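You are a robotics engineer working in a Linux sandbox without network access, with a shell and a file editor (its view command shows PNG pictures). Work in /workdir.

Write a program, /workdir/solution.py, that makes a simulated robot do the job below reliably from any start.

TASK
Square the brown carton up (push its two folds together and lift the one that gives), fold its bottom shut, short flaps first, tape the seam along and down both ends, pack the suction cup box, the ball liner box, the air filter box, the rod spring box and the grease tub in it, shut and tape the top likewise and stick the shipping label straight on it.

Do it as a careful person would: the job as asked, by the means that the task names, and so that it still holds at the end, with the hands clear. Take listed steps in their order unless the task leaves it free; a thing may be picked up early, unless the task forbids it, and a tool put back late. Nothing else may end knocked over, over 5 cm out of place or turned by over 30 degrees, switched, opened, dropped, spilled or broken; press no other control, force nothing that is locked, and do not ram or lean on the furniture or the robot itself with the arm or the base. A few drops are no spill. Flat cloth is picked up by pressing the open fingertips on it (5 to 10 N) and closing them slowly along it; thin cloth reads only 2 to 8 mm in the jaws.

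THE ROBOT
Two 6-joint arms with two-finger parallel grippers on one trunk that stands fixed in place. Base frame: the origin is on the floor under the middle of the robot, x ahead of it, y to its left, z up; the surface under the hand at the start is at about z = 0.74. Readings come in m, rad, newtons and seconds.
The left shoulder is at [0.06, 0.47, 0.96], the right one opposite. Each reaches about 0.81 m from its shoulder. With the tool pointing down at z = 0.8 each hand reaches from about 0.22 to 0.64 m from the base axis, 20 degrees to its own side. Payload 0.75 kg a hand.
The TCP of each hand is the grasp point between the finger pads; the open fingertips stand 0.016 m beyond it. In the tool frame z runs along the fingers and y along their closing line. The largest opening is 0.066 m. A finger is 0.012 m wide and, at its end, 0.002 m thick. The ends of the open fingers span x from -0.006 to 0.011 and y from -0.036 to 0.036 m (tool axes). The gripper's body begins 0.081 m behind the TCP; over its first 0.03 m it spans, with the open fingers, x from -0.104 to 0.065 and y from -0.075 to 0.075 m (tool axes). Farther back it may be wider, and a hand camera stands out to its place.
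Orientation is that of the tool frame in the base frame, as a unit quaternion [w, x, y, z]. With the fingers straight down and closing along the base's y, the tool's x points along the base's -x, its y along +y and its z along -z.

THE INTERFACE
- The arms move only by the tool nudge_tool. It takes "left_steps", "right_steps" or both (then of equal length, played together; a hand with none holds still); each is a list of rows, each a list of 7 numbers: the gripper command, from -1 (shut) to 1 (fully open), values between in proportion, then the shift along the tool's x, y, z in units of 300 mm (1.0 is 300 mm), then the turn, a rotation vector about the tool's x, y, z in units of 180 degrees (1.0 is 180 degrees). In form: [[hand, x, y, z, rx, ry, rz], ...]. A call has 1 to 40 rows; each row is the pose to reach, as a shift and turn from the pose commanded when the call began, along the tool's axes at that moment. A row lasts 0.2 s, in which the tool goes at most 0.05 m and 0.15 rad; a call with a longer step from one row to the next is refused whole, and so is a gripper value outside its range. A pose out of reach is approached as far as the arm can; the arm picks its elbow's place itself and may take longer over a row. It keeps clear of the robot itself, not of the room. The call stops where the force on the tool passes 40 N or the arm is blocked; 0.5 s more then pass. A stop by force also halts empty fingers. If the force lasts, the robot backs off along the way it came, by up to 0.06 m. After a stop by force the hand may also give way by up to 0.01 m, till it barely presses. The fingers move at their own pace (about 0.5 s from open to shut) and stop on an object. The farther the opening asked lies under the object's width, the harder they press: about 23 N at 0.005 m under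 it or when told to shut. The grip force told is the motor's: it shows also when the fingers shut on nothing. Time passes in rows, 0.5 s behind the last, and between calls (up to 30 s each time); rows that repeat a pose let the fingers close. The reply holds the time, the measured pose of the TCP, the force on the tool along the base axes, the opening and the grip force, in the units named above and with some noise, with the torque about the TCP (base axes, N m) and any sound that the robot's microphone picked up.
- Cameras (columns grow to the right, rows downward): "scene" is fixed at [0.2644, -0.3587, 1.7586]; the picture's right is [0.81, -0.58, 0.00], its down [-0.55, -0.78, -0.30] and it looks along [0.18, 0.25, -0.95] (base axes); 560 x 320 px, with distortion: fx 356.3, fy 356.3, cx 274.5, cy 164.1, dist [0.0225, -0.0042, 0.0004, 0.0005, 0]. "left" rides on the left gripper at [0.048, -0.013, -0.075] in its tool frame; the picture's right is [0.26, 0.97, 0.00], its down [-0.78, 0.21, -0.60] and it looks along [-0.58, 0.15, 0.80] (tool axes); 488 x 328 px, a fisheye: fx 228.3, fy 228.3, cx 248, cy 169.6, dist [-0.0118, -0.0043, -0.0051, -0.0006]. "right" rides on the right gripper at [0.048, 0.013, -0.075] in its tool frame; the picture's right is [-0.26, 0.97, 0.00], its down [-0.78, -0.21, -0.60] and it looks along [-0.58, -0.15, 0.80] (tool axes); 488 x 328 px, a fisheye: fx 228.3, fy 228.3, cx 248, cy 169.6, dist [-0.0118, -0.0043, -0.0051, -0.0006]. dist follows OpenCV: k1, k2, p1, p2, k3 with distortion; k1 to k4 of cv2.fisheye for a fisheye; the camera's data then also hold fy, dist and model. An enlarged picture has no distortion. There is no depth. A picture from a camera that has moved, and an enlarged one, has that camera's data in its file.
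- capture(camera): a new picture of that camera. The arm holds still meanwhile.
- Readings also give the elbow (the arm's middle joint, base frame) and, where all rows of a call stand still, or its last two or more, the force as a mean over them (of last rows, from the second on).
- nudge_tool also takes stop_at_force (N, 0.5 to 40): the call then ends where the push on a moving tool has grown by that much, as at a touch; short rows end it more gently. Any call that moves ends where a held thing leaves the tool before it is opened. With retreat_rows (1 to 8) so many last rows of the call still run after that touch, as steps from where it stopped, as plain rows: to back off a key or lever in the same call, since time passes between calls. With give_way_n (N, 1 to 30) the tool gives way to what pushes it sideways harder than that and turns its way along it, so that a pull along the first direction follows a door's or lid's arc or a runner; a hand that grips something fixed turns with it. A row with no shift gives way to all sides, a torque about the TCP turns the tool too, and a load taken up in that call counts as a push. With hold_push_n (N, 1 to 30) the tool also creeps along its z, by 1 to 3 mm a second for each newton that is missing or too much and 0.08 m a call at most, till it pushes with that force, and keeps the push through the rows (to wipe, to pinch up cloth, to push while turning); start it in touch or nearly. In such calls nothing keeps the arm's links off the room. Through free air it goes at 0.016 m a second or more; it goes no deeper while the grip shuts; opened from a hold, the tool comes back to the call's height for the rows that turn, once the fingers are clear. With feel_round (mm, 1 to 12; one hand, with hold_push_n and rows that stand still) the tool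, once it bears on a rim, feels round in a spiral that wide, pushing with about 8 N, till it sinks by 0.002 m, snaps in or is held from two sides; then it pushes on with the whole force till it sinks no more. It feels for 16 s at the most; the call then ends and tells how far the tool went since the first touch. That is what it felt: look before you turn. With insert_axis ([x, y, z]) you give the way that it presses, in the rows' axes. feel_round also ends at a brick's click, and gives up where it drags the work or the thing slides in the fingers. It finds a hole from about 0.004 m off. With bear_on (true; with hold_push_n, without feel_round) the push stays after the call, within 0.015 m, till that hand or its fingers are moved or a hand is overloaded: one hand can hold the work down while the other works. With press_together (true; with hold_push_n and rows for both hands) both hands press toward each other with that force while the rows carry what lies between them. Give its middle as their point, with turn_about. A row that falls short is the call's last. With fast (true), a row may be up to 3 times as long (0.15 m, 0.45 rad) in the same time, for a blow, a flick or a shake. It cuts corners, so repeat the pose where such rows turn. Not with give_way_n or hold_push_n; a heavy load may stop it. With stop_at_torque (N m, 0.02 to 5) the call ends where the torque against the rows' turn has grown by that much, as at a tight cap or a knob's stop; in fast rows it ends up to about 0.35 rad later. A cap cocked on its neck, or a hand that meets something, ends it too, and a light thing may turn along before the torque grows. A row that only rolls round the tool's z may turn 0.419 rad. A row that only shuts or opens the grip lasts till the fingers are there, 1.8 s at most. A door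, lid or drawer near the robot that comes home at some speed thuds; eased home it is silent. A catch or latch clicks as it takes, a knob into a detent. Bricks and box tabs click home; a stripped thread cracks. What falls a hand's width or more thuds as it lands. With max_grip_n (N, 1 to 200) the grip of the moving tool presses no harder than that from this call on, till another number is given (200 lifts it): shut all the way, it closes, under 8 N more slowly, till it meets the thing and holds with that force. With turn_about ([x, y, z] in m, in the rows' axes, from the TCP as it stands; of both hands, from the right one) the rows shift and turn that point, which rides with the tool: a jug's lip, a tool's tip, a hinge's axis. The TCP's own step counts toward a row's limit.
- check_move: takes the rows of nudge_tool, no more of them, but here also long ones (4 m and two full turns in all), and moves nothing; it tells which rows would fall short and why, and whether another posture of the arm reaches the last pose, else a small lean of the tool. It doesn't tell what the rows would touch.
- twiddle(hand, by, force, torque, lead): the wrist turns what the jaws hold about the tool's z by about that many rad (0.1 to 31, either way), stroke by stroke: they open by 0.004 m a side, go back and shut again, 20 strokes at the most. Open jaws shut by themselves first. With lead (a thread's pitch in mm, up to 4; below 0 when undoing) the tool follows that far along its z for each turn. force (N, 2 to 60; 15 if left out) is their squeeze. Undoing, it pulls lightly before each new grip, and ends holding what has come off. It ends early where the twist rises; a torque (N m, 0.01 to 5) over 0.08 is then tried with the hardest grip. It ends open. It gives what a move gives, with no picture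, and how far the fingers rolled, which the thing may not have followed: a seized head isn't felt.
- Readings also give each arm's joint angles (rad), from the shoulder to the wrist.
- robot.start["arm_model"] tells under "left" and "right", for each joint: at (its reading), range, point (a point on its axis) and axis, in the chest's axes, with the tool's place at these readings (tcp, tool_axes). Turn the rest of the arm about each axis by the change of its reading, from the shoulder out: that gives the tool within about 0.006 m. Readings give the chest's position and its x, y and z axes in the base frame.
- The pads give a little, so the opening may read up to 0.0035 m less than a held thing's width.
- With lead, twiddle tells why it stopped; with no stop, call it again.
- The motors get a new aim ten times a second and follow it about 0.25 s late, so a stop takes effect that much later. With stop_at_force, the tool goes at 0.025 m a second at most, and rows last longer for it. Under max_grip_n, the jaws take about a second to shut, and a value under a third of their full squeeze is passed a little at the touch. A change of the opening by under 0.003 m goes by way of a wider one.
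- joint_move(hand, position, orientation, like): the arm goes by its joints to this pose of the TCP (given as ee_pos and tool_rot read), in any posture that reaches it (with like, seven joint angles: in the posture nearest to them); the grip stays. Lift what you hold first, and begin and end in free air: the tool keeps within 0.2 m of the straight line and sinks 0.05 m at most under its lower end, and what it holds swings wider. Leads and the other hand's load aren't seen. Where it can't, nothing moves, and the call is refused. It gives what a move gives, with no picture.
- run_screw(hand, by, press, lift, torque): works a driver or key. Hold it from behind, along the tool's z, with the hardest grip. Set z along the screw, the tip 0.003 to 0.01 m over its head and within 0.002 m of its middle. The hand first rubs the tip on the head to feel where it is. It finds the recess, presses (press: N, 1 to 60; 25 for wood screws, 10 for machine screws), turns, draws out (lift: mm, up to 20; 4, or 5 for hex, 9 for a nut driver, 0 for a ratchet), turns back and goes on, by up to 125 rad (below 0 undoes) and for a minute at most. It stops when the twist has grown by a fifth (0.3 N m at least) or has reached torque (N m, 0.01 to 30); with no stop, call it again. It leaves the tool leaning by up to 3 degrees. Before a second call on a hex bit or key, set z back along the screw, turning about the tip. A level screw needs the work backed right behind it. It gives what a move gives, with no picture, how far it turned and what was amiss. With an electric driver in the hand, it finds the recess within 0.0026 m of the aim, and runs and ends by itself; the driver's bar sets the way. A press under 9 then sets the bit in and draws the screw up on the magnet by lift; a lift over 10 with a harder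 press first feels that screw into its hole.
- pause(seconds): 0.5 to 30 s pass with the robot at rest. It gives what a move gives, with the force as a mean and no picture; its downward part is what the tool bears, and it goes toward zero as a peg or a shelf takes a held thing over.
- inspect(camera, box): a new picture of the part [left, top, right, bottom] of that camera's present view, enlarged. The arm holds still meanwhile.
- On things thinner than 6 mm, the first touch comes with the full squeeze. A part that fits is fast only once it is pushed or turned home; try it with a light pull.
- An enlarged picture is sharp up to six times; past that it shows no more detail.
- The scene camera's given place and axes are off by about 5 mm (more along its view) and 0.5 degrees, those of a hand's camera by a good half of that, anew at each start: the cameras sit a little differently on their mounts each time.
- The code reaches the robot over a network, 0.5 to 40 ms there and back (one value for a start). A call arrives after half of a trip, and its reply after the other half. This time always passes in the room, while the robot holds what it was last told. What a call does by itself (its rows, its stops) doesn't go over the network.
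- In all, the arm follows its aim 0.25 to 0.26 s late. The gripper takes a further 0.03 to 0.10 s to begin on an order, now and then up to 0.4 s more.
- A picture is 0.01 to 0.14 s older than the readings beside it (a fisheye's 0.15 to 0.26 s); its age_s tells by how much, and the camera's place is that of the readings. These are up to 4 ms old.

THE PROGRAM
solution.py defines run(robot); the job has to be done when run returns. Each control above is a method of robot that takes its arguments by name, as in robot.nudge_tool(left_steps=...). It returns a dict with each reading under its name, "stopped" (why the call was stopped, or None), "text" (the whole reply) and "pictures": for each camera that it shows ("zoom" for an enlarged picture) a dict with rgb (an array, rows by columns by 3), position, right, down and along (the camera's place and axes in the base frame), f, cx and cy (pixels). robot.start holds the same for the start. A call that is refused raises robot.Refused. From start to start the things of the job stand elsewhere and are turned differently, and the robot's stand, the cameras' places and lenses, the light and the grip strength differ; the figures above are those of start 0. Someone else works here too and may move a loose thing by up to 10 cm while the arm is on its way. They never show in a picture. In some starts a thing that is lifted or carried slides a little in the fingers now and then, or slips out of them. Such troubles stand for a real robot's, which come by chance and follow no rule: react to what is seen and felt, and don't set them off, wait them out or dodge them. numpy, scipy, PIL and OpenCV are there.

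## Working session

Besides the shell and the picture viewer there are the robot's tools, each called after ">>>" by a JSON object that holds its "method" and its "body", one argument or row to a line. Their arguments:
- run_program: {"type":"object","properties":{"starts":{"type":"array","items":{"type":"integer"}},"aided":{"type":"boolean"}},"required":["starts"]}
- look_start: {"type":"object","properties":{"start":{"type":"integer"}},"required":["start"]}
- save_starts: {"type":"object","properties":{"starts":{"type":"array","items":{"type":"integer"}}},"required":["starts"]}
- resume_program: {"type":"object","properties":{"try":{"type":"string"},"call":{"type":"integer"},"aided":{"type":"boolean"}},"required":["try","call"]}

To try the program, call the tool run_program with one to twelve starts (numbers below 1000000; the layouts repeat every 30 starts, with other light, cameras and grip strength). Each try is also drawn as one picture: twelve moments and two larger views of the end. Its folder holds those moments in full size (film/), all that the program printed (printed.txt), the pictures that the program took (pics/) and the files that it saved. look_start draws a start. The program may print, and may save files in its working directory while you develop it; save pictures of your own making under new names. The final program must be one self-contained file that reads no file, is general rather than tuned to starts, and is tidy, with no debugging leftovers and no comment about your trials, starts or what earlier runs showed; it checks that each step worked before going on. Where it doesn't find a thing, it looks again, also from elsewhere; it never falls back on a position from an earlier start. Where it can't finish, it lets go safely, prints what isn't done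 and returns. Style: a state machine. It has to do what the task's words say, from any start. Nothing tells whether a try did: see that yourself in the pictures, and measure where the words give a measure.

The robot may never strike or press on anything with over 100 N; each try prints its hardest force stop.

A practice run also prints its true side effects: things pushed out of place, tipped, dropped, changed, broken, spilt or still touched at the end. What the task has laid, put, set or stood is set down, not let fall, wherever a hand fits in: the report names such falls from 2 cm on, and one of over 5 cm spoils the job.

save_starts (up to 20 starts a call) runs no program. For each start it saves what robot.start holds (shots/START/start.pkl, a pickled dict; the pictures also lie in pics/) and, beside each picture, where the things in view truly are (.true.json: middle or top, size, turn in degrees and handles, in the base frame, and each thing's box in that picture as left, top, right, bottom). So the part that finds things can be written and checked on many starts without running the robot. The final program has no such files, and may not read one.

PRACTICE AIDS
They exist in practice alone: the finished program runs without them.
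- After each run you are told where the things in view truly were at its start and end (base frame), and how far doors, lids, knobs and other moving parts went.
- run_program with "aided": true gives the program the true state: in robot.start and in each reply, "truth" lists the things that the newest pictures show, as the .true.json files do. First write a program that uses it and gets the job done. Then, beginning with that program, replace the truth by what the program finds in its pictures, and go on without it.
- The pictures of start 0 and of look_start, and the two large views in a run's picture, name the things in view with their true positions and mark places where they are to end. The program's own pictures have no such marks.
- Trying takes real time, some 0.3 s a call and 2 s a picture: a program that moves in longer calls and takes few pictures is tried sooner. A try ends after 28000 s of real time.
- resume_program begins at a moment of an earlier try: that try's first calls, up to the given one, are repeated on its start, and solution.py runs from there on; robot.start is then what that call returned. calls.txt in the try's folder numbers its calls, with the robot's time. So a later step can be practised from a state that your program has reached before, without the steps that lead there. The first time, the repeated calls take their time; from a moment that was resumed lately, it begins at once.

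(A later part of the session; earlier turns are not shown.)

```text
truly, at the start (base frame, m): brown carton middle [0.462, -0.109, 0.742], turned -74.0 degrees; suction cup box middle [0.348, 0.071, 0.76], turned 2.0 degrees; brown carton inside top [0.42, -0.122, 0.823], turned -74.0 degrees; ball liner box middle [0.314, 0.177, 0.755], turned -60.0 degrees; air filter box middle [0.411, 0.16, 0.76], turned -168.0 degrees; rod spring box middle [0.438, 0.074, 0.754], turned -117.0 degrees; grease tub middle [0.491, 0.184, 0.759], turned -53.0 degrees; shipping label middle [0.598, 0.128, 0.815], turned -83.0 degrees; brown carton left bottom flap middle [0.369, -0.1, 0.748], turned to 0.0 degrees (shut 90.0, open 0.0); brown carton front bottom flap middle [0.375, -0.135, 0.742], turned to 0.0 degrees (shut 90.0, open 0.0); brown carton left wall middle [0.453, -0.075, 0.748], turned to 2.0 degrees (shut 90.0, open 0.0); brown carton back bottom flap middle [0.42, -0.288, 0.751], turned to 0.0 degrees (shut 90.0, open 0.0); brown carton left top flap middle [0.536, -0.051, 0.748], turned to 0.0 degrees (shut 90.0, open 0.0); folded teal t-shirt middle [0.386, 0.36, 0.791], turned -90.0 degrees; brown carton front top flap middle [0.55, -0.083, 0.742], turned to 0.0 degrees (shut 90.0, open 0.0); brown carton back wall middle [0.508, -0.263, 0.751], turned to 178.0 degrees (shut 90.0, open 0.0)
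truly, at the end (base frame, m): brown carton middle [0.486, -0.073, 0.792], turned -33.0 degrees; shipping label middle [0.474, -0.113, 0.845], turned -123.0 degrees; folded teal t-shirt middle [0.386, 0.36, 0.791], turned -90.0 degrees; folded teal t-shirt middle [0.387, 0.355, 0.771], turned -89.0 degrees; folded teal t-shirt middle [0.385, 0.362, 0.75], turned -91.0 degrees; red tape gun middle [0.498, -0.48, 0.769], turned 22.0 degrees; brown carton back top flap middle [0.424, -0.179, 0.843], turned to 89.9 degrees (shut 90.0, open 0.0); brown carton back wall middle [0.402, -0.214, 0.792], turned to 92.2 degrees (shut 90.0, open 0.0); brown carton right top flap middle [0.507, -0.186, 0.839], turned to 90.0 degrees (shut 90.0, open 0.0); grey cloth tray middle [0.645, 0.37, 0.752], turned -90.0 degrees; brown carton left top flap middle [0.381, -0.101, 0.839], turned to 90.0 degrees (shut 90.0, open 0.0); brown carton right wall middle [0.542, -0.207, 0.792], turned to 87.8 degrees (shut 90.0, open 0.0); brown carton front top flap middle [0.464, -0.107, 0.843], turned to 90.3 degrees (shut 90.0, open 0.0)
truly, parts that move: brown carton left bottom flap turns from 90 (shut) to 0 (open) degrees: 0 at the start, 0 to 126.6 on the way, 89.7 at the end; brown carton front bottom flap turns from 90 (shut) to 0 (open) degrees: 0 at the start, -0.8 to 90.3 on the way, 90 at the end; brown carton left wall turns from 90 (shut) to 0 (open) degrees: 2 at the start, 2 to 135 on the way, 87.7 at the end; brown carton back bottom flap turns from 90 (shut) to 0 (open) degrees: 0 at the start, 0 to 90.3 on the way, 90 at the end; brown carton left top flap turns from 90 (shut) to 0 (open) degrees: 0 at the start, 0 to 125.6 on the way, 90 at the end; brown carton front top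 flap turns from 90 (shut) to 0 (open) degrees: 0 at the start, -114.3 to 90.3 on the way, 90.3 at the end; brown carton back wall turns from 90 (shut) to 0 (open) degrees: 178 at the start, 45 to 178 on the way, 92.2 at the end; brown carton back top flap turns from 90 (shut) to 0 (open) degrees: 0 at the start, -131.8 to 90.3 on the way, 89.9 at the end

start 73: the program ran to its end; ended at 1164 s after 701 calls; force stops 0; side effects: none; picture: runs/078_start73/film.png
truly, at the start (base frame, m): brown carton middle [0.389, -0.179, 0.742], turned -72.0 degrees; suction cup box middle [0.342, 0.102, 0.76], turned 13.0 degrees; brown carton inside top [0.347, -0.193, 0.823], turned -72.0 degrees; ball liner box middle [0.435, 0.176, 0.755], turned 127.0 degrees; air filter box middle [0.548, 0.158, 0.76], turned -81.0 degrees; rod spring box middle [0.531, 0.008, 0.754], turned -86.0 degrees; grease tub middle [0.506, 0.08, 0.759], turned -40.0 degrees; shipping label middle [0.652, 0.092, 0.815], turned -108.0 degrees; brown carton left bottom flap middle [0.295, -0.173, 0.748], turned to 0.0 degrees (shut 90.0, open 0.0); brown carton left wall middle [0.378, -0.145, 0.748], turned to 2.0 degrees (shut 90.0, open 0.0); brown carton front bottom flap middle [0.302, -0.208, 0.742], turned to 0.0 degrees (shut 90.0, open 0.0); brown carton left top flap middle [0.461, -0.118, 0.748], turned to 0.0 degrees (shut 90.0, open 0.0); brown carton front top flap middle [0.475, -0.15, 0.742], turned to 0.0 degrees (shut 90.0, open 0.0); folded teal t-shirt middle [0.436, 0.36, 0.791], turned -90.0 degrees; folded teal t-shirt middle [0.437, 0.355, 0.771], turned -89.0 degrees; brown carton back bottom flap middle [0.353, -0.359, 0.751], turned to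 0.0 degrees (shut 90.0, open 0.0)
truly, at the end (base frame, m): brown carton middle [0.483, -0.07, 0.792], turned -32.0 degrees; shipping label middle [0.47, -0.109, 0.845], turned -122.0 degrees; folded teal t-shirt middle [0.436, 0.36, 0.791], turned -90.0 degrees; folded teal t-shirt middle [0.437, 0.355, 0.771], turned -89.0 degrees; folded teal t-shirt middle [0.435, 0.362, 0.75], turned -91.0 degrees; brown carton back top flap middle [0.421, -0.176, 0.843], turned to 89.8 degrees (shut 90.0, open 0.0); brown carton back wall middle [0.4, -0.211, 0.792], turned to 91.5 degrees (shut 90.0, open 0.0); red tape gun middle [0.543, -0.493, 0.769], turned 8.0 degrees; brown carton right top flap middle [0.506, -0.181, 0.839], turned to 90.0 degrees (shut 90.0, open 0.0); brown carton left top flap middle [0.377, -0.099, 0.839], turned to 90.0 degrees (shut 90.0, open 0.0); brown carton right wall middle [0.541, -0.202, 0.792], turned to 88.5 degrees (shut 90.0, open 0.0); brown carton front top flap middle [0.462, -0.104, 0.843], turned to 90.3 degrees (shut 90.0, open 0.0)
truly, parts that move: brown carton left bottom flap turns from 90 (shut) to 0 (open) degrees: 0 at the start, 0 to 126.4 on the way, 89.7 at the end; brown carton left wall turns from 90 (shut) to 0 (open) degrees: 2 at the start, 2 to 135 on the way, 88.5 at the end; brown carton front bottom flap turns from 90 (shut) to 0 (open) degrees: 0 at the start, -1.3 to 90.3 on the way, 90 at the end; brown carton left top flap turns from 90 (shut) to 0 (open) degrees: 0 at the start, 0 to 126.5 on the way, 90 at the end; brown carton front top flap turns from 90 (shut) to 0 (open) degrees: 0 at the start, -112.4 to 90.3 on the way, 90.3 at the end; brown carton back bottom flap turns from 90 (shut)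 to 0 (open) degrees: 0 at the start, 0 to 90.3 on the way, 90 at the end; brown carton back wall turns from 90 (shut) to 0 (open) degrees: 178 at the start, 45 to 178 on the way, 91.5 at the end; brown carton back top flap turns from 90 (shut) to 0 (open) degrees: 0 at the start, -130.8 to 90.3 on the way, 89.8 at the end

start 70: the program ran to its end; ended at 1129 s after 679 calls; force stops 0; side effects: none; picture: runs/078_start70/film.png
truly, at the start (base frame, m): brown carton middle [0.429, -0.11, 0.742], turned -93.0 degrees; suction cup box middle [0.354, 0.104, 0.76], turned -36.0 degrees; brown carton inside top [0.384, -0.107, 0.823], turned -93.0 degrees; ball liner box middle [0.363, 0.23, 0.755], turned -82.0 degrees; air filter box middle [0.46, 0.201, 0.76], turned -13.0 degrees; rod spring box middle [0.446, 0.106, 0.754], turned -164.0 degrees; grease tub middle [0.546, 0.118, 0.759], turned 150.0 degrees; shipping label middle [0.66, 0.182, 0.815], turned -94.0 degrees; brown carton left bottom flap middle [0.344, -0.069, 0.748], turned to 0.0 degrees (shut 90.0, open 0.0); brown carton front bottom flap middle [0.338, -0.104, 0.742], turned to 0.0 degrees (shut 90.0, open 0.0); folded teal t-shirt middle [0.436, 0.41, 0.791], turned -90.0 degrees; brown carton left wall middle [0.431, -0.075, 0.748], turned to 2.0 degrees (shut 90.0, open 0.0); folded teal t-shirt middle [0.437, 0.405, 0.771], turned -89.0 degrees; brown carton back bottom flap middle [0.328, -0.264, 0.751], turned to 0.0 degrees (shut 90.0, open 0.0); folded teal t-shirt middle [0.435, 0.412, 0.75], turned -91.0 degrees; brown carton back wall middle [0.419, -0.269, 0.751], turned to 178.0 degrees (shut 90.0, open 0.0)
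truly, at the end (base frame, m): brown carton middle [0.476, -0.072, 0.792], turned -34.0 degrees; shipping label middle [0.464, -0.111, 0.845], turned -123.0 degrees; folded teal t-shirt middle [0.436, 0.41, 0.791], turned -90.0 degrees; folded teal t-shirt middle [0.437, 0.405, 0.771], turned -89.0 degrees; folded teal t-shirt middle [0.435, 0.412, 0.75], turned -91.0 degrees; brown carton back top flap middle [0.413, -0.178, 0.843], turned to 89.8 degrees (shut 90.0, open 0.0); brown carton back wall middle [0.39, -0.211, 0.792], turned to 92.3 degrees (shut 90.0, open 0.0); brown carton right top flap middle [0.496, -0.185, 0.839], turned to 90.0 degrees (shut 90.0, open 0.0); red tape gun middle [0.576, -0.456, 0.769], turned 8.0 degrees; brown carton right wall middle [0.53, -0.206, 0.792], turned to 87.7 degrees (shut 90.0, open 0.0); brown carton left top flap middle [0.37, -0.098, 0.839], turned to 90.0 degrees (shut 90.0, open 0.0); brown carton front top flap middle [0.453, -0.106, 0.843], turned to 90.3 degrees (shut 90.0, open 0.0)
truly, parts that move: brown carton left bottom flap turns from 90 (shut) to 0 (open) degrees: 0 at the start, 0 to 126.3 on the way, 89.7 at the end; brown carton front bottom flap turns from 90 (shut) to 0 (open) degrees: 0 at the start, -1.4 to 90.3 on the way, 90 at the end; brown carton left wall turns from 90 (shut) to 0 (open) degrees: 2 at the start, 2 to 135 on the way, 87.7 at the end; brown carton back bottom flap turns from 90 (shut) to 0 (open) degrees: 0 at the start, 0 to 90.3 on the way, 90 at the end; brown carton back wall turns from 90 (shut) to 0 (open) degrees: 178 at the start, 45 to 178 on the way, 92.3 at the end; brown carton left top flap turns from 90 (shut) to 0 (open) degrees: 0 at the start, 0 to 125.8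 on the way, 90 at the end; brown carton front top flap turns from 90 (shut) to 0 (open) degrees: 0 at the start, -114 to 90.3 on the way, 90.3 at the end; brown carton back top flap turns from 90 (shut) to 0 (open) degrees: 0 at the start, -132.5 to 90.3 on the way, 89.8 at the end

start 77: the program ran to its end; ended at 1149 s after 696 calls; force stops 0; side effects: none; picture: runs/078_start77/film.png
truly, at the start (base frame, m): brown carton middle [0.472, -0.125, 0.742], turned -80.0 degrees; suction cup box middle [0.314, 0.095, 0.76], turned -101.0 degrees; brown carton inside top [0.428, -0.133, 0.823], turned -80.0 degrees; ball liner box middle [0.412, 0.084, 0.755], turned 23.0 degrees; air filter box middle [0.549, 0.162, 0.76], turned 61.0 degrees; rod spring box middle [0.458, 0.163, 0.754], turned 80.0 degrees; grease tub middle [0.364, 0.203, 0.759], turned -139.0 degrees; shipping label middle [0.69, 0.141, 0.815], turned -112.0 degrees; brown carton left bottom flap middle [0.379, -0.106, 0.748], turned to 0.0 degrees (shut 90.0, open 0.0); brown carton front bottom flap middle [0.382, -0.141, 0.742], turned to 0.0 degrees (shut 90.0, open 0.0); brown carton left wall middle [0.465, -0.09, 0.748], turned to 2.0 degrees (shut 90.0, open 0.0); folded teal t-shirt middle [0.436, 0.41, 0.791], turned -90.0 degrees; brown carton back bottom flap middle [0.41, -0.298, 0.751], turned to 0.0 degrees (shut 90.0, open 0.0); folded teal t-shirt middle [0.437, 0.405, 0.771], turned -89.0 degrees; brown carton left top flap middle [0.551, -0.074, 0.748], turned to 0.0 degrees (shut 90.0, open 0.0); folded teal t-shirt middle [0.435, 0.412, 0.75], turned -91.0 degrees
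truly, at the end (base frame, m): brown carton middle [0.475, -0.069, 0.792], turned -32.0 degrees; shipping label middle [0.461, -0.107, 0.845], turned -121.0 degrees; folded teal t-shirt middle [0.436, 0.41, 0.791], turned -90.0 degrees; folded teal t-shirt middle [0.437, 0.405, 0.771], turned -89.0 degrees; folded teal t-shirt middle [0.435, 0.412, 0.75], turned -91.0 degrees; brown carton back top flap middle [0.415, -0.176, 0.843], turned to 90.0 degrees (shut 90.0, open 0.0); brown carton back wall middle [0.394, -0.211, 0.792], turned to 91.9 degrees (shut 90.0, open 0.0); red tape gun middle [0.548, -0.454, 0.769], turned 11.0 degrees; brown carton right top flap middle [0.499, -0.181, 0.839], turned to 90.0 degrees (shut 90.0, open 0.0); brown carton right wall middle [0.534, -0.201, 0.792], turned to 88.1 degrees (shut 90.0, open 0.0); brown carton left top flap middle [0.37, -0.099, 0.839], turned to 90.0 degrees (shut 90.0, open 0.0); brown carton front top flap middle [0.454, -0.104, 0.843], turned to 90.3 degrees (shut 90.0, open 0.0)
truly, parts that move: brown carton left bottom flap turns from 90 (shut) to 0 (open) degrees: 0 at the start, -0.4 to 126.3 on the way, 89.7 at the end; brown carton front bottom flap turns from 90 (shut) to 0 (open) degrees: 0 at the start, -1.5 to 90.3 on the way, 90 at the end; brown carton left wall turns from 90 (shut) to 0 (open) degrees: 2 at the start, 2 to 135 on the way, 88.1 at the end; brown carton back bottom flap turns from 90 (shut) to 0 (open) degrees: 0 at the start, -1.5 to 90.3 on the way, 90 at the end; brown carton left top flap turns from 90 (shut) to 0 (open) degrees: 0 at the start, 0 to 125.8 on the way, 90 at the end; brown carton front top flap turns from 90 (shut) to 0 (open) degrees: 0 at the start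, -114.8 to 90.3 on the way, 90.3 at the end; brown carton back wall turns from 90 (shut) to 0 (open) degrees: 178 at the start, 45 to 178 on the way, 91.9 at the end; brown carton back top flap turns from 90 (shut) to 0 (open) degrees: 0 at the start, -133.9 to 90.3 on the way, 90 at the end

start 35: the program ran to its end; ended at 1189 s after 722 calls; force stops 0; side effects: none; picture: runs/078_start35/film.png
truly, at the start (base frame, m): brown carton middle [0.371, -0.15, 0.742], turned -86.0 degrees; suction cup box middle [0.354, 0.047, 0.76], turned -158.0 degrees; brown carton inside top [0.326, -0.154, 0.823], turned -86.0 degrees; ball liner box middle [0.289, 0.16, 0.755], turned 68.0 degrees; air filter box middle [0.505, 0.054, 0.76], turned -159.0 degrees; rod spring box middle [0.494, 0.175, 0.754], turned -60.0 degrees; grease tub middle [0.562, -0.071, 0.759], turned -166.0 degrees; shipping label middle [0.635, 0.11, 0.815], turned -86.0 degrees; brown carton left wall middle [0.368, -0.115, 0.748], turned to 2.0 degrees (shut 90.0, open 0.0); brown carton back wall middle [0.383, -0.309, 0.751], turned to 178.0 degrees (shut 90.0, open 0.0); brown carton front bottom flap middle [0.28, -0.157, 0.742], turned to 0.0 degrees (shut 90.0, open 0.0); brown carton left bottom flap middle [0.281, -0.122, 0.748], turned to 0.0 degrees (shut 90.0, open 0.0); brown carton front top flap middle [0.462, -0.143, 0.742], turned to 0.0 degrees (shut 90.0, open 0.0); brown carton left top flap middle [0.455, -0.108, 0.748], turned to 0.0 degrees (shut 90.0, open 0.0); brown carton back bottom flap middle [0.292, -0.317, 0.751], turned to 0.0 degrees (shut 90.0, open 0.0); brown carton back top flap middle [0.474, -0.302, 0.751], turned to 0.0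 degrees (shut 90.0, open 0.0)
truly, at the end (base frame, m): brown carton middle [0.488, -0.073, 0.792], turned -36.0 degrees; shipping label middle [0.476, -0.114, 0.845], turned -125.0 degrees; folded teal t-shirt middle [0.386, 0.36, 0.791], turned -90.0 degrees; folded teal t-shirt middle [0.387, 0.355, 0.771], turned -89.0 degrees; folded teal t-shirt middle [0.385, 0.362, 0.75], turned -91.0 degrees; red tape gun middle [0.519, -0.48, 0.769], turned 10.0 degrees; brown carton back top flap middle [0.421, -0.176, 0.843], turned to 89.9 degrees (shut 90.0, open 0.0); brown carton back wall middle [0.397, -0.209, 0.792], turned to 92.4 degrees (shut 90.0, open 0.0); brown carton right top flap middle [0.503, -0.187, 0.839], turned to 90.0 degrees (shut 90.0, open 0.0); brown carton right wall middle [0.537, -0.21, 0.792], turned to 87.6 degrees (shut 90.0, open 0.0); grey cloth tray middle [0.645, 0.37, 0.752], turned -90.0 degrees; brown carton left top flap middle [0.382, -0.095, 0.839], turned to 90.0 degrees (shut 90.0, open 0.0); brown carton front top flap middle [0.464, -0.106, 0.843], turned to 90.3 degrees (shut 90.0, open 0.0)
truly, parts that move: brown carton left wall turns from 90 (shut) to 0 (open) degrees: 2 at the start, 2 to 135 on the way, 87.6 at the end; brown carton back wall turns from 90 (shut) to 0 (open) degrees: 178 at the start, 45 to 178 on the way, 92.4 at the end; brown carton front bottom flap turns from 90 (shut) to 0 (open) degrees: 0 at the start, -1.1 to 90.3 on the way, 90 at the end; brown carton left bottom flap turns from 90 (shut) to 0 (open) degrees: 0 at the start, 0 to 126.5 on the way, 89.7 at the end; brown carton front top flap turns from 90 (shut) to 0 (open) degrees: 0 at the start, -112.8 to 90.3 on the way, 90.3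 at the end; brown carton left top flap turns from 90 (shut) to 0 (open) degrees: 0 at the start, 0 to 126.4 on the way, 90 at the end; brown carton back bottom flap turns from 90 (shut) to 0 (open) degrees: 0 at the start, 0 to 90.3 on the way, 90 at the end; brown carton back top flap turns from 90 (shut) to 0 (open) degrees: 0 at the start, -132.2 to 90.3 on the way, 89.9 at the end

start 36: the program ran to its end; ended at 1152 s after 709 calls; force stops 0; side effects: none; picture: runs/078_start36/film.png
truly, at the start (base frame, m): suction cup box middle [0.546, 0.22, 0.76], turned 160.0 degrees; brown carton inside top [0.415, -0.095, 0.823], turned -90.0 degrees; ball liner box middle [0.303, 0.182, 0.755], turned -16.0 degrees; air filter box middle [0.418, 0.071, 0.76], turned -157.0 degrees; rod spring box middle [0.516, 0.072, 0.754], turned 59.0 degrees; grease tub middle [0.426, 0.177, 0.759], turned 98.0 degrees; shipping label middle [0.64, 0.14, 0.815], turned -90.0 degrees; brown carton left bottom flap middle [0.373, -0.06, 0.748], turned to 0.0 degrees (shut 90.0, open 0.0); brown carton front bottom flap middle [0.369, -0.095, 0.742], turned to 0.0 degrees (shut 90.0, open 0.0); brown carton back bottom flap middle [0.369, -0.255, 0.751], turned to 0.0 degrees (shut 90.0, open 0.0); brown carton left wall middle [0.46, -0.06, 0.748], turned to 2.0 degrees (shut 90.0, open 0.0); folded teal t-shirt middle [0.436, 0.41, 0.791], turned -90.0 degrees; brown carton back wall middle [0.46, -0.255, 0.751], turned to 178.0 degrees (shut 90.0, open 0.0); folded teal t-shirt middle [0.437, 0.405, 0.771], turned -89.0 degrees; folded teal t-shirt middle [0.435, 0.412, 0.75], turned -91.0 degrees; brown carton left top flap middle [0.547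, -0.06, 0.748], turned to 0.0 degrees (shut 90.0, open 0.0)
truly, at the end (base frame, m): brown carton middle [0.481, -0.072, 0.792], turned -34.0 degrees; shipping label middle [0.472, -0.111, 0.845], turned -124.0 degrees; folded teal t-shirt middle [0.436, 0.41, 0.791], turned -90.0 degrees; folded teal t-shirt middle [0.437, 0.405, 0.771], turned -89.0 degrees; red tape gun middle [0.509, -0.485, 0.769], turned 10.0 degrees; brown carton back top flap middle [0.419, -0.178, 0.843], turned to 89.7 degrees (shut 90.0, open 0.0); brown carton back wall middle [0.396, -0.212, 0.792], turned to 92.4 degrees (shut 90.0, open 0.0); brown carton right top flap middle [0.501, -0.185, 0.839], turned to 90.0 degrees (shut 90.0, open 0.0); brown carton left top flap middle [0.376, -0.098, 0.839], turned to 90.0 degrees (shut 90.0, open 0.0); brown carton right wall middle [0.536, -0.206, 0.792], turned to 87.6 degrees (shut 90.0, open 0.0); brown carton front top flap middle [0.459, -0.106, 0.843], turned to 90.3 degrees (shut 90.0, open 0.0)
truly, parts that move: brown carton left bottom flap turns from 90 (shut) to 0 (open) degrees: 0 at the start, 0 to 126.1 on the way, 89.7 at the end; brown carton front bottom flap turns from 90 (shut) to 0 (open) degrees: 0 at the start, -1.4 to 90.3 on the way, 90 at the end; brown carton back bottom flap turns from 90 (shut) to 0 (open) degrees: 0 at the start, -0.3 to 90.3 on the way, 90 at the end; brown carton left wall turns from 90 (shut) to 0 (open) degrees: 2 at the start, 2 to 135 on the way, 87.6 at the end; brown carton back wall turns from 90 (shut) to 0 (open) degrees: 178 at the start, 45 to 178 on the way, 92.4 at the end; brown carton left top flap turns from 90 (shut) to 0 (open) degrees: 0 at the start, 0 to 126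 on the way, 90 at the end; brown carton back top flap turns from 90 (shut) to 0 (open) degrees: 0 at the start, -133.4 to 90.3 on the way, 89.7 at the end; brown carton front top flap turns from 90 (shut) to 0 (open) degrees: 0 at the start, -112.7 to 90.3 on the way, 90.3 at the end

start 37: the program ran to its end; ended at 15 s after 29 calls; force stops 0; side effects: none; picture: runs/078_start37/film.png
truly, at the start (base frame, m): brown carton middle [0.408, -0.094, 0.742], turned -92.0 degrees; suction cup box middle [0.505, 0.197, 0.76], turned -147.0 degrees; brown carton inside top [0.363, -0.093, 0.823], turned -92.0 degrees; ball liner box middle [0.339, 0.103, 0.755], turned -165.0 degrees; air filter box middle [0.552, 0.057, 0.76], turned -50.0 degrees; rod spring box middle [0.412, 0.207, 0.754], turned -143.0 degrees; grease tub middle [0.42, 0.067, 0.759], turned 85.0 degrees; shipping label middle [0.621, 0.199, 0.815], turned -95.0 degrees; brown carton left wall middle [0.409, -0.059, 0.748], turned to 2.0 degrees (shut 90.0, open 0.0); brown carton back wall middle [0.401, -0.254, 0.751], turned to 178.0 degrees (shut 90.0, open 0.0); brown carton front bottom flap middle [0.316, -0.091, 0.742], turned to 0.0 degrees (shut 90.0, open 0.0); brown carton left bottom flap middle [0.322, -0.056, 0.748], turned to 0.0 degrees (shut 90.0, open 0.0); brown carton back bottom flap middle [0.31, -0.25, 0.751], turned to 0.0 degrees (shut 90.0, open 0.0); brown carton front top flap middle [0.499, -0.098, 0.742], turned to 0.0 degrees (shut 90.0, open 0.0); brown carton left top flap middle [0.497, -0.063, 0.748], turned to 0.0 degrees (shut 90.0, open 0.0); brown carton back top flap middle [0.492, -0.258, 0.751], turned to 0.0 degrees (shut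 90.0, open 0.0)
truly, at the end (base frame, m): brown carton middle [0.408, -0.094, 0.742], turned -92.0 degrees; suction cup box middle [0.505, 0.197, 0.76], turned -147.0 degrees; brown carton inside top [0.363, -0.093, 0.823], turned -92.0 degrees; ball liner box middle [0.339, 0.103, 0.755], turned -165.0 degrees; air filter box middle [0.552, 0.057, 0.76], turned -50.0 degrees; rod spring box middle [0.412, 0.207, 0.754], turned -143.0 degrees; grease tub middle [0.42, 0.067, 0.759], turned 85.0 degrees; shipping label middle [0.621, 0.199, 0.815], turned -95.0 degrees; folded teal t-shirt middle [0.436, 0.41, 0.791], turned -90.0 degrees; folded teal t-shirt middle [0.437, 0.405, 0.771], turned -89.0 degrees; folded teal t-shirt middle [0.435, 0.412, 0.75], turned -91.0 degrees; red tape gun middle [0.451, -0.484, 0.769], turned 11.0 degrees; brown carton right bottom flap middle [0.312, -0.286, 0.745], turned to -0.0 degrees (shut 90.0, open 0.0); brown carton right wall middle [0.399, -0.29, 0.745], turned to 2.0 degrees (shut 90.0, open 0.0); brown carton back bottom flap middle [0.31, -0.25, 0.751], turned to 0.0 degrees (shut 90.0, open 0.0); brown carton back wall middle [0.401, -0.254, 0.751], turned to 178.0 degrees (shut 90.0, open 0.0)
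truly, parts that move: brown carton left wall turns from 90 (shut) to 0 (open) degrees: 2 at the start, 2 to 2 on the way, 2 at the end; brown carton back wall turns from 90 (shut) to 0 (open) degrees: 178 at the start, 178 to 178 on the way, 178 at the end; brown carton front bottom flap turns from 90 (shut) to 0 (open) degrees: 0 at the start, 0 to 0 on the way, 0 at the end; brown carton left bottom flap turns from 90 (shut) to 0 (open) degrees: 0 at the start, 0 to 0 on the way, 0 at the end; brown carton back bottom flap turns from 90 (shut) to 0 (open) degrees: 0 at the start, 0 to 0 on the way, 0 at the end; brown carton front top flap turns from 90 (shut) to 0 (open) degrees: 0 at the start, 0 to 0 on the way, 0 at the end; brown carton left top flap turns from 90 (shut) to 0 (open) degrees: 0 at the start, 0 to 0 on the way, 0 at the end; brown carton back top flap turns from 90 (shut) to 0 (open) degrees: 0 at the start, 0 to 0 on the way, 0 at the end

start 38: the program ran to its end; ended at 1178 s after 724 calls; force stops 0; side effects: none; picture: runs/078_start38/film.png
truly, at the start (base frame, m): brown carton middle [0.402, -0.097, 0.742], turned -67.0 degrees; suction cup box middle [0.324, 0.144, 0.76], turned -89.0 degrees; brown carton inside top [0.36, -0.114, 0.823], turned -67.0 degrees; ball liner box middle [0.359, 0.225, 0.755], turned -86.0 degrees; air filter box middle [0.477, 0.103, 0.76], turned -88.0 degrees; rod spring box middle [0.501, 0.246, 0.754], turned 110.0 degrees; grease tub middle [0.566, 0.128, 0.759], turned -72.0 degrees; shipping label middle [0.653, 0.133, 0.815], turned -86.0 degrees; folded teal t-shirt middle [0.436, 0.41, 0.791], turned -90.0 degrees; folded teal t-shirt middle [0.437, 0.405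, 0.771], turned -89.0 degrees; brown carton left bottom flap middle [0.307, -0.098, 0.748], turned to 0.0 degrees (shut 90.0, open 0.0); brown carton left top flap middle [0.468, -0.03, 0.748], turned to 0.0 degrees (shut 90.0, open 0.0); brown carton front bottom flap middle [0.317, -0.132, 0.742], turned to 0.0 degrees (shut 90.0, open 0.0); folded teal t-shirt middle [0.435, 0.412, 0.75], turned -91.0 degrees; brown carton left wall middle [0.388, -0.064, 0.748], turned to 2.0 degrees (shut 90.0, open 0.0); brown carton front top flap middle [0.486, -0.061, 0.742], turned to 0.0 degrees (shut 90.0, open 0.0)
truly, at the end (base frame, m): brown carton middle [0.474, -0.066, 0.792], turned -32.0 degrees; shipping label middle [0.463, -0.108, 0.845], turned -121.0 degrees; folded teal t-shirt middle [0.436, 0.41, 0.791], turned -90.0 degrees; folded teal t-shirt middle [0.437, 0.405, 0.771], turned -89.0 degrees; folded teal t-shirt middle [0.435, 0.412, 0.75], turned -91.0 degrees; brown carton back top flap middle [0.414, -0.173, 0.843], turned to 90.0 degrees (shut 90.0, open 0.0); brown carton back wall middle [0.392, -0.208, 0.792], turned to 91.9 degrees (shut 90.0, open 0.0); brown carton right top flap middle [0.497, -0.178, 0.839], turned to 90.0 degrees (shut 90.0, open 0.0); red tape gun middle [0.568, -0.403, 0.769], turned 27.0 degrees; brown carton left top flap middle [0.369, -0.096, 0.839], turned to 90.0 degrees (shut 90.0, open 0.0); brown carton right wall middle [0.533, -0.199, 0.792], turned to 88.1 degrees (shut 90.0, open 0.0)
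truly, parts that move: brown carton left bottom flap turns from 90 (shut) to 0 (open) degrees: 0 at the start, 0 to 126 on the way, 89.7 at the end; brown carton left top flap turns from 90 (shut) to 0 (open) degrees: 0 at the start, 0 to 125.5 on the way, 90 at the end; brown carton front bottom flap turns from 90 (shut) to 0 (open) degrees: 0 at the start, -1.4 to 90.3 on the way, 90 at the end; brown carton left wall turns from 90 (shut) to 0 (open) degrees: 2 at the start, 2 to 135 on the way, 88.1 at the end; brown carton front top flap turns from 90 (shut) to 0 (open) degrees: 0 at the start, -115 to 90.3 on the way, 90.3 at the end; brown carton back wall turns from 90 (shut) to 0 (open) degrees: 178 at the start, 45 to 178 on the way, 91.9 at the end; brown carton back bottom flap turns from 90 (shut) to 0 (open) degrees: 0 at the start, -0.2 to 90.3 on the way, 90 at the end; brown carton back top flap turns from 90 (shut) to 0 (open) degrees: 0 at the start, -130.7 to 90.3 on the way, 90 at the end

start 45: the program ran to its end; ended at 1417 s after 851 calls; force stops 0; side effects: none; picture: runs/078_start45/film.png
truly, at the start (base frame, m): brown carton middle [0.379, -0.14, 0.742], turned -103.0 degrees; suction cup box middle [0.514, 0.105, 0.76], turned -34.0 degrees; brown carton inside top [0.336, -0.131, 0.823], turned -103.0 degrees; ball liner box middle [0.289, 0.162, 0.755], turned 69.0 degrees; air filter box middle [0.311, 0.046, 0.76], turned 98.0 degrees; rod spring box middle [0.408, 0.178, 0.754], turned -12.0 degrees; grease tub middle [0.4, 0.063, 0.759], turned 117.0 degrees; shipping label middle [0.622, 0.131, 0.815], turned -75.0 degrees; folded teal t-shirt middle [0.386, 0.36, 0.791], turned -90.0 degrees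; folded teal t-shirt middle [0.387, 0.355, 0.771], turned -89.0 degrees; folded teal t-shirt middle [0.385, 0.362, 0.75], turned -91.0 degrees; label feeder middle [0.647, 0.138, 0.777], turned -75.0 degrees; brown carton left bottom flap middle [0.302, -0.087, 0.748], turned to 0.0 degrees (shut 90.0, open 0.0); brown carton front bottom flap middle [0.29, -0.121, 0.742], turned to 0.0 degrees (shut 90.0, open 0.0); brown carton left wall middle [0.387, -0.106, 0.748], turned to 2.0 degrees (shut 90.0, open 0.0); brown carton back bottom flap middle [0.255, -0.277, 0.751], turned to 0.0 degrees (shut 90.0, open 0.0)
truly, at the end (base frame, m): brown carton middle [0.457, -0.056, 0.792], turned -33.0 degrees; suction cup box middle [0.479, -0.169, 0.767], turned -34.0 degrees; brown carton inside top [0.413, -0.124, 0.748], turned -33.0 degrees; ball liner box middle [0.384, -0.065, 0.762], turned 56.0 degrees; air filter box middle [0.396, -0.157, 0.763], turned -124.0 degrees; rod spring box middle [0.334, -0.11, 0.761], turned 54.0 degrees; grease tub middle [0.44, -0.1, 0.762], turned -126.0 degrees; shipping label middle [0.622, 0.131, 0.815], turned -75.0 degrees; folded teal t-shirt middle [0.386, 0.36, 0.791], turned -90.0 degrees; folded teal t-shirt middle [0.387, 0.355, 0.771], turned -89.0 degrees; folded teal t-shirt middle [0.385, 0.362, 0.75], turned -91.0 degrees; brown carton back top flap middle [0.386, -0.175, 0.875], turned to 37.3 degrees (shut 90.0, open 0.0); red tape gun middle [0.475, -0.526, 0.769], turned 12.0 degrees; brown carton back wall middle [0.373, -0.196, 0.792], turned to 92.3 degrees (shut 90.0, open 0.0); brown carton right top flap middle [0.478, -0.169, 0.84], turned to 88.4 degrees (shut 90.0, open 0.0); brown carton left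 top flap middle [0.352, -0.083, 0.84], turned to 88.6 degrees (shut 90.0, open 0.0)
truly, parts that move: brown carton left bottom flap turns from 90 (shut) to 0 (open) degrees: 0 at the start, 0 to 126.4 on the way, 89.7 at the end; brown carton front bottom flap turns from 90 (shut) to 0 (open) degrees: 0 at the start, -1.3 to 90.3 on the way, 90 at the end; brown carton left wall turns from 90 (shut) to 0 (open) degrees: 2 at the start, 2 to 135.1 on the way, 87.7 at the end; brown carton back bottom flap turns from 90 (shut) to 0 (open) degrees: 0 at the start, 0 to 90.3 on the way, 90 at the end; brown carton back wall turns from 90 (shut) to 0 (open) degrees: 178 at the start, 45 to 178 on the way, 92.3 at the end; brown carton back top flap turns from 90 (shut) to 0 (open) degrees: 0 at the start, -132.3 to 90.3 on the way, 37.3 at the end; brown carton left top flap turns from 90 (shut) to 0 (open) degrees: 0 at the start, 0 to 125.6 on the way, 88.6 at the end; brown carton front top flap turns from 90 (shut) to 0 (open) degrees: 0 at the start, -117.1 to 90.3 on the way, 42.9 at the end
```

```bash
cd /workdir && for d in runs/078_start*; do echo "## $d"; grep -v "^  \|^==" $d/out.txt | grep -v ^TRUE | uniq -c; grep "ROLL\|TAPE" $d/out.txt | tr '\n' ' '; echo; done
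```

```text
## runs/078_start35
      1 take_gun: the tape gun has been moved
      1 pack: the ball liner box has been moved
      1 The carton is packed, taped and labelled.
  ROLL rrrrrrrrrrrrrrrs   TAPE [42 38 34 30 26 21 16]   TAPE [71 70]   TAPE [36 37]   ROLL rrrrrrrrrrrrrrrsrs   TAPE [42 40 37 33 30 25 22]   TAPE [66 66]   TAPE [47 45] 
## runs/078_start36
      1 The carton is packed, taped and labelled.
  ROLL rrrrrrrrrrrrrrs   TAPE [50 49 48 47 46 44 44]   TAPE [71 70]   TAPE [42 42]   ROLL rrrrrrrrrrrrrrrs   TAPE [51 49 49 47 46 44 43]   TAPE [66 65]   TAPE [44 41] 
## runs/078_start37
      4 survey: the label is not to be seen
      1 Not done: the job stopped at "survey", at the carton's bottom with 0 goods packed.

## runs/078_start38
      1 pack: the air filter box has been moved
      1 pack: stopped in row 5 (left hand): the held thing left the tool; the commanded pose is now the measured one
      1 letting go: the grease tub is not in the left hand
      1 The carton is packed, taped and labelled.
  ROLL rrrrrrrrrrrrrrrrrs   TAPE [13  8  6  8 13 20 24]   TAPE [72 71]   TAPE [40 39]   ROLL rrrrrrrrrrrrrrrrrsrs   TAPE [19 14 10  6  7 10 15]   TAPE [64 63]   TAPE [40 37] 
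## runs/078_start45
      3 tape: the seam is out of reach
      1 hold_flaps: the flaps do not lie shut
      2 tape: the seam is out of reach
      2 hold_flaps: the flaps do not lie shut
      1 tape: the seam is out of reach
      1 Not done: the job stopped at "tape", at the carton's top with 5 goods packed.
  ROLL    ROLL    ROLL rrrrrrrrrrrrrrrrrs   TAPE [20 18 15 11  6  3  2]   TAPE [36 38]   TAPE [14 13]   ROLL    ROLL    ROLL    ROLL  
## runs/078_start48
      1 check_tape: tape is missing along the seam of the bottom
      1 The carton is packed, taped and labelled.
  ROLL rrrrrsrrrrrrrrrs   TAPE [ 1  1  1 43 40 38 33]   TAPE [75 76]   TAPE [26 28]   ROLL rrrrrrrrrrrrrrrrrs   TAPE [48 47 45 44 41 38 34]   TAPE [72 72]   TAPE [25 25]   ROLL rrrrrrrrrrrrrrrrrs   TAPE [50 46 46 43 41 38 34]   TAPE [65 65]   TAPE [45 44] 
## runs/078_start52
      1 make_room: the rod spring box is not in the right hand
      1 make_room: the rod spring box has been moved
      1 make_room: the rod spring box is not in the right hand
      1 make_room: the rod spring box has been moved
      1 Not done: the job stopped at "make_room", at the carton's bottom with 0 goods packed.

## runs/078_start55
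      1 take_gun: the tape gun has been moved
      1 pack: the air filter box has been moved
      1 pack: the grease tub has been moved
      1 take_gun: the tape gun has been moved
      1 check_tape: tape is missing along the seam of the top
      4 fold_left: the flaps do not lie shut
      1 Not done: the job stopped at "fold_left", at the carton's top with 5 goods packed.
  ROLL rrrrrrrrrrrrrrrrrrs   TAPE [35 30 24 20 15 10  7]   TAPE [71 71]   TAPE [42 42]   ROLL rrrsrrsrs   TAPE [ 1  0  1  1  1 13  1]   TAPE [31  1]   TAPE [43 40] 
## runs/078_start57
      3 square_up: a finger came down on the carton
      1 pack: the ball liner box has been moved
      1 pack: the air filter box has been moved
      1 The carton is packed, taped and labelled.
  ROLL rrrrrrrrrrrrrrrrrrs   TAPE [33 27 22 15 10  7  8]   TAPE [67 69]   TAPE [41 42]   ROLL rrrrrrrrrrrrrrrrrsrs   TAPE [36 32 27 21 16 11  8]   TAPE [63 62]   TAPE [41 41] 
## runs/078_start70
      1 The carton is packed, taped and labelled.
  ROLL rrrrrrrrrrrrrrrs   TAPE [47 45 43 40 37 31 26]   TAPE [69 69]   TAPE [22 22]   ROLL rrrrrrrrrrrrrrrrsrs   TAPE [48 46 43 40 36 32 28]   TAPE [65 64]   TAPE [41 41] 
## runs/078_start73
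      1 The carton is packed, taped and labelled.
  ROLL rrrrrrrrrrsrrrs   TAPE [37 32 26 20 13  8  1]   TAPE [69 68]   TAPE [43 43]   ROLL rrrrrrrrrrrrrrrrsrs   TAPE [40 36 31 24 17 10  7]   TAPE [64 64]   TAPE [43 40] 
## runs/078_start77
      1 The carton is packed, taped and labelled.
  ROLL rrrrrrrrrrrrrrrrrrs   TAPE [35 30 25 20 16 10  6]   TAPE [70 70]   TAPE [45 42]   ROLL rrrrrrrrrrrrrrrs   TAPE [37 34 30 26 22 17 13]   TAPE [67 65]   TAPE [41 44] 
```

```bash
cd /workdir && sed -n 330,573p f/g_job.py
```

```text
    def taping_way(self, carton, seat):
        """The least leans with which the gun gets up the far end and the left hand steadies the carton, or None."""
        tilt = next((tilt for tilt in (0, 4, 8, 12) if self.reaches(sum(taping(carton, seat, tilt), []), 1, -0.1)), None)
        lean = next((lean for lean in (55, 64, 72) if self.reaches(steadying(carton, lean), 1, -0.1)), None)
        return None if None in (tilt, lean) else (tilt, lean)

    def gun_draw(self, place):
        """How far the gun has to be drawn back from a place, to be tipped up within reach."""
        def reach(draw):
            return self.reaches([stroke(0, right=gun_arc(place, 60, 15, draw - 0.015))], 1)

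        return next(filter(reach, np.arange(0, 0.15, 0.015)), 0.15)

    def take_gun(self):
        self.find_gun(free=['right'])
        arm, (p, R) = self.arms.right, self.gun
        waist = bearing(PICKED.tool(p, R)[0] - arm.kin.shoulder)
        twist, middle = max(0, waist + 9 - bearing(R[:, 0])), p + R @ V(PICKED.along, 0.035, 0)
        place = middle + rotz(twist) @ (p - middle), rotz(twist) @ R
        key, draw = (*gun_arc(place, 0, 0), 0.055), self.gun_draw(place)
        lift = [gun_arc(place, angle, angle / 4, draw) for angle in range(10, 61, 10)]
        self.approach([stroke(0, right=[raised(key, 0.1), key, *lift])], right=1)
        self.arms.move(right=raised(key, 0.045), hold=1)
        shift = self.correction('tape gun', p, gun_shift(self.view_from('right'), p, R))
        key, *lift = [(point + shift, axes) for point, axes, *_ in (key, *lift)]
        self.arms.settle('right')
        self.arms.move(0.04, right=[raised(key, 0.042), key], hold=1)
        self.arms.settle('right')
        self.arms.grip('right', 0)
        self.check_gun()
        self.gun_place = self.gun_place or (place[0] + shift, place[1])
        self.arms.limit_grip('right', 23)
        self.arms.move(0.08, right=lift)
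        self.seat = DROOPED
        arm.load = placed(GUN_BOXES, *self.seat.gun(np.zeros(3), np.eye(3)))
        self.arms.glide('right', arm.aim - V(0, 0.2, 0, 0, 0, 0))
        self.arms.limit_grip('right', 200)
        self.check_gun()
        self.gun = None
        return 'tape'

    def check_gun(self):
        if not 0.017 < self.arms.right.width < 0.026:
            self.seat, self.arms.right.load = None, []
            raise Trouble('the tape gun is not in the hand')

    def measure_seat(self):
        """Show the gun to the scene camera, to learn how it sits in the hand."""
        arm, options = self.arms.right, []
        solids, rim = Solids(self.obstacles() + self.arms.left.boxes()), outline_of(self.carton.boxes()[:4])
        for x, y, z, yaw, lean in itertools.product((0.44, 0.52), (-0.44, -0.36, -0.28), (0.9, 0.97), (130, 160), (30, 50, 70)):
            p, R = gun_upright(V(x, y, z), heading(yaw), lean)
            q = self.posture('right', [self.seat.tool(p, R)], 1)[0]
            if q is not None and arm.kin.ease(q) > 0.1 and solids.gap(arm.points(q)) > 0.03:
                points = p + np.vstack([shape for _, shape in GUN_LOOKS]) @ R.T
                uv = self.view.project(points)
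                hidden = Solids(arm.boxes(q, bare=True) + self.arms.left.boxes()).hide(points, self.view.eye, 0.005)
                lost = (hidden | (uv < 5).any(1) | (uv > self.view.size - 5).any(1)).mean()
                options.append((lost + 0.5 * self.hidden('right', rim, q) - 0.3 * unit(self.view.eye - p) @ R[:, 2], tuple(q)))
        for _, q in sorted(options)[:2]:
            self.go('right', V(*q))
            self.arms.grip('right', 0, 2)
            picture = self.shown(self.enlarged(outline_of(placed(GUN_BOXES, *self.seat.gun(*arm.pose))), 0.03), masked=False)
            if seat := fit_seat(picture, arm.pose):
                self.seat = seat
                arm.load = placed(GUN_BOXES, *seat.gun(np.zeros(3), np.eye(3)))
                return
        raise Trouble('the tape gun is not to be seen in the hand')

    def tape(self):
        self.measure_seat()
        self.find_carton(free=[])
        carton, way = self.carton, self.taping_way(self.carton, self.seat)
        if not way:
            raise Trouble('the seam is out of reach')
        far, near = taping(carton, self.seat, way[0])
        self.approach(far + near, right=1)
        self.arms.settle('right')
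        self.play(far)
        p, R = self.arms.left.goal
        self.arms.move(0.08, left=[(p + UP * 0.05, R), (p + UP * 0.08 + carton.along * 0.05 + carton.across * 0.12, R)])
        self.perform(steadying(carton, way[1]), left=1)
        self.play(near)
        self.check_gun()
        self.arms.move(0.08, left=raised(self.arms.left.goal, 0.1))
        self.put_gun_back()
        return 'check_tape'

    def check_tape(self):
        """Look along the seam and down both ends; a short tape is gone over again, twice at the most."""
        self.find_carton()
        carton, bare = self.carton, []
        seam = np.array([carton.at(along, 0, CARD / 2) for along in np.linspace(-0.09, 0.09, 7)])
        if (tape_signs(self.look(outline_of(carton.boxes()[:4]), allowed=0), seam, carton.across) < 0.03).sum() > 2:
            bare.append('along the seam')
        for hand, side, sign, turn in (('left', 'near', 1, -25), ('right', 'far', -1, 135)):
            self.perform(eyeing(hand, carton.at(sign * OUTSIDE), heading(carton.yaw + turn), 0.06), **{hand: 1})
            points = [carton.at(sign * OUTSIDE, 0, -down) for down in (0.024, 0.032)]
            if tape_signs(self.view_from(hand), points, carton.across).max() < 0.07:
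                bare.append(f'down the {side} end')
        if bare:
            flaw = f'tape is missing {" and ".join(bare)} of the {self.face}'
            if self.failures['check_tape', self.face, len(self.packed)] < 2:
                raise Trouble(flaw)
            self.flaws.append(flaw)
        return 'take_label' if self.face == 'top' else 'bring_round'

    def put_gun_back(self):
        for draw in self.gun_draw(self.gun_place) + V(0, 0.02, 0.04):
            lower = [gun_arc(self.gun_place, angle, max(0, angle - 40) / 2, draw) for angle in (55, 45, 40, 30, 20, 10, 5, 0)]
            if self.reaches(way := [stroke(0, right=[raised(lower[0], 0.06), *lower])], 1):
                break
        self.approach(way, right=1)
        self.arms.move(0.06, right=lower, hold=1)
        self.arms.grip('right', 0.05)
        self.gun, self.gun_place, self.seat, self.arms.right.load = self.gun_place, None, None, []
        self.arms.move(right=raised(lower[-1], 0.12))

    def bring_round(self):
        """Carry the carton to where the hands can turn it over."""
        self.find_carton()
        goal = self.standing_place()
        self.perform(tipping(held_at(self.carton, BOTTOM_UP + 0.006), held_at(goal, BOTTOM_UP + 0.006), 0.88, (0, 0)), left=-1, right=0)
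        self.carton = self.carton._replace(x=goal.x, y=goal.y, yaw=goal.yaw)
        return 'lay_on_side'

    def lay_on_side(self):
        self.find_carton()
        goal = self.standing_place()
        self.perform(tipping(held_at(self.carton, BOTTOM_UP), held_at(goal, ON_SIDE), 0.9, (-45, 45)), left=0, right=0)
        self.carton = self.carton._replace(x=goal.x - 0.02, y=goal.y, yaw=goal.yaw)
        return 'set_upright'

    def set_upright(self):
        goal = self.packing_place()._replace(skew=-self.carton.skew)
        self.perform(tipping(held_at(self.standing_place(), ON_SIDE), held_at(goal, UPRIGHT), 0.87, (-45, 41)), left=0, right=0)
        self.carton, self.face = goal, 'top'
        return 'spread'

    def spread(self):
        self.find_carton()
        self.perform(self.first_in_reach(spreading(self.carton, stretch) for stretch in (15, 25, 35)), left=0, right=0)
        self.carton = self.carton._replace(left=SPREAD_REST, right=SPREAD_REST)
        self.find_carton(left=(-76, 0), right=(-76, 0))
        if max(self.carton.left, self.carton.right) > -40:
            raise Trouble('a long flap did not stay out')
        self.carton = self.carton._replace(left=SPREAD_REST, right=SPREAD_REST)
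        return 'pack'

    def pack(self):
        """Put the next good in its slot; the left hand first brings over one that the right hand cannot take."""
        def ways(good, box):
            return self.grasps('right', good, box, Solids(self.obstacles(but=good)), packing_grasps(good))

        def relays(good, box):
            return len(self.grasps('left', good, box, Solids(self.obstacles(but=good)), relay_grasps(good))) / 30 or None

        good = GOODS[len(self.packed)]
        for _ in range(5):
            self.find_good(good)
            if found := ways(good, self.goods[good]):
                break
            way = self.plan_shift(good, ['left'], [], lambda good, box: (ways(good, box) or [[None]])[0][0]) or \
                self.plan_shift(good, HANDS, [], relays)
            if way:
                self.shift(good, *way)
                self.go(way[0], self.parks(way[0])[0])
            elif not self.free_up(good):
                raise Trouble(f'there is no way to bring the {good.name} over')
        else:
            raise Trouble(f'the {good.name} is still out of reach')
        self.find_carton(free=['left'])
        x, y, turn, lean, roll = good.slot
        place = self.carton.centre + rotz(self.carton.yaw) @ V(x, y, 0) / 1000
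        slot = good_box(good, *place[:2], self.carton.yaw, TABLE + 0.011 + abs(sind(roll)) * good.size[1] / 2000)
        key = good_key(slot, Grasp(turn, lean, roll))
        self.take('right', good, found[0][1])
        self.put('right', good, key, 0.985 - key[0][2], min(OPEN, good.size[1] / 1000 + 0.008))
        self.packed.append(good)
        return 'pack' if len(self.packed) < len(GOODS) else 'gather'

    def gather(self):
        self.find_carton()
        self.perform(gathering(self.carton), left=0, right=0)
        self.carton = self.carton._replace(left=GATHERED_REST, right=GATHERED_REST)
        self.find_carton(left=(-70, 0), right=(-70, 0))
        if min(self.carton.left, self.carton.right) < -40:
            raise Trouble('a long flap is still out')
        self.carton = self.carton._replace(left=GATHERED_REST, right=GATHERED_REST)
        return 'fold_short'

    def take_label(self):
        self.find_carton()
        self.find_label()

        def room(grip):
            swing, peel_bend, lay_bend = grip
            return min(0.008, self.room_for('left', peeling(self.label, swing), self.obstacles(but='label'), peel_bend),
                       self.room_for('left', sum(labelling(self.carton, swing), []), self.room, lay_bend)) - 0.006 * (peel_bend != lay_bend)

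        self.label_grip = swing, bend, _ = max(itertools.product((0, 10, -10, 20, -20, 30, -30, 40), (-1, 1), (-1, 1)), key=room)
        strokes = peeling(self.label, swing)
        self.approach(strokes, left=bend)
        self.play(strokes[:1])
        self.arms.settle('left')
        self.play(strokes[1:])
        left_over = fit_label(self.look(corners(self.label), 0.03, free=['right']))
        if left_over and norm(left_over.centre - self.label.centre) < 0.025:
            raise Trouble('the label is still on its feeder')
        p, R = self.arms.left.goal
        self.arms.left.load = [Box(TIP + (self.label.axes[:, 0] * 0.04 - UP * 0.035) @ R, R.T @ self.label.axes, V(0.045, 0.038, 0.035))]
        return 'lay_label'

    def lay_label(self):
        swing, _, bend = self.label_grip
        lean = 12 if self.reaches(dabbing(self.carton.at(-0.045, LABEL_HALF[1]), self.carton.along, 12), 1) else 2
        laying, leaving = labelling(self.carton, swing, lean)
        self.approach(laying + leaving, left=bend)
        self.play(laying[:1])
        self.arms.settle('left')
        self.play(laying[1:])
        self.arms.left.load = []
        self.perform(leaving, right=1)
        return 'press_label'

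    def press_label(self):
        self.find_carton()
        carton = self.carton
        top = Box(carton.at(), rotz(carton.yaw), V(HALF_LENGTH, HALF_WIDTH, 0))
        label = self.seek('label', lambda picture, _: fit_label(picture, carton.crease + CARD), [top])
        if abs(wrap(bearing(label.axes[:, 0]) - carton.yaw, 180)) > 10 or norm((label.centre - top.centre) * FLAT) > 0.08:
            raise Trouble('the label does not lie straight on the carton')
        middle = label.centre * FLAT + UP * carton.crease
        points = [middle + carton.along * along for along in (0.024, 0.046, 0, -0.042)]
        self.perform(self.first_in_reach([part for point in points for part in dabbing(point, carton.along, lean)]
                                         for lean in (12, 0, -15)), right=1)
        for hand in HANDS:
            self.go(hand, self.parks(hand)[0])
        return 'done'


def run(robot):
    cv2.setNumThreads(1)
    Job(robot).run()
```

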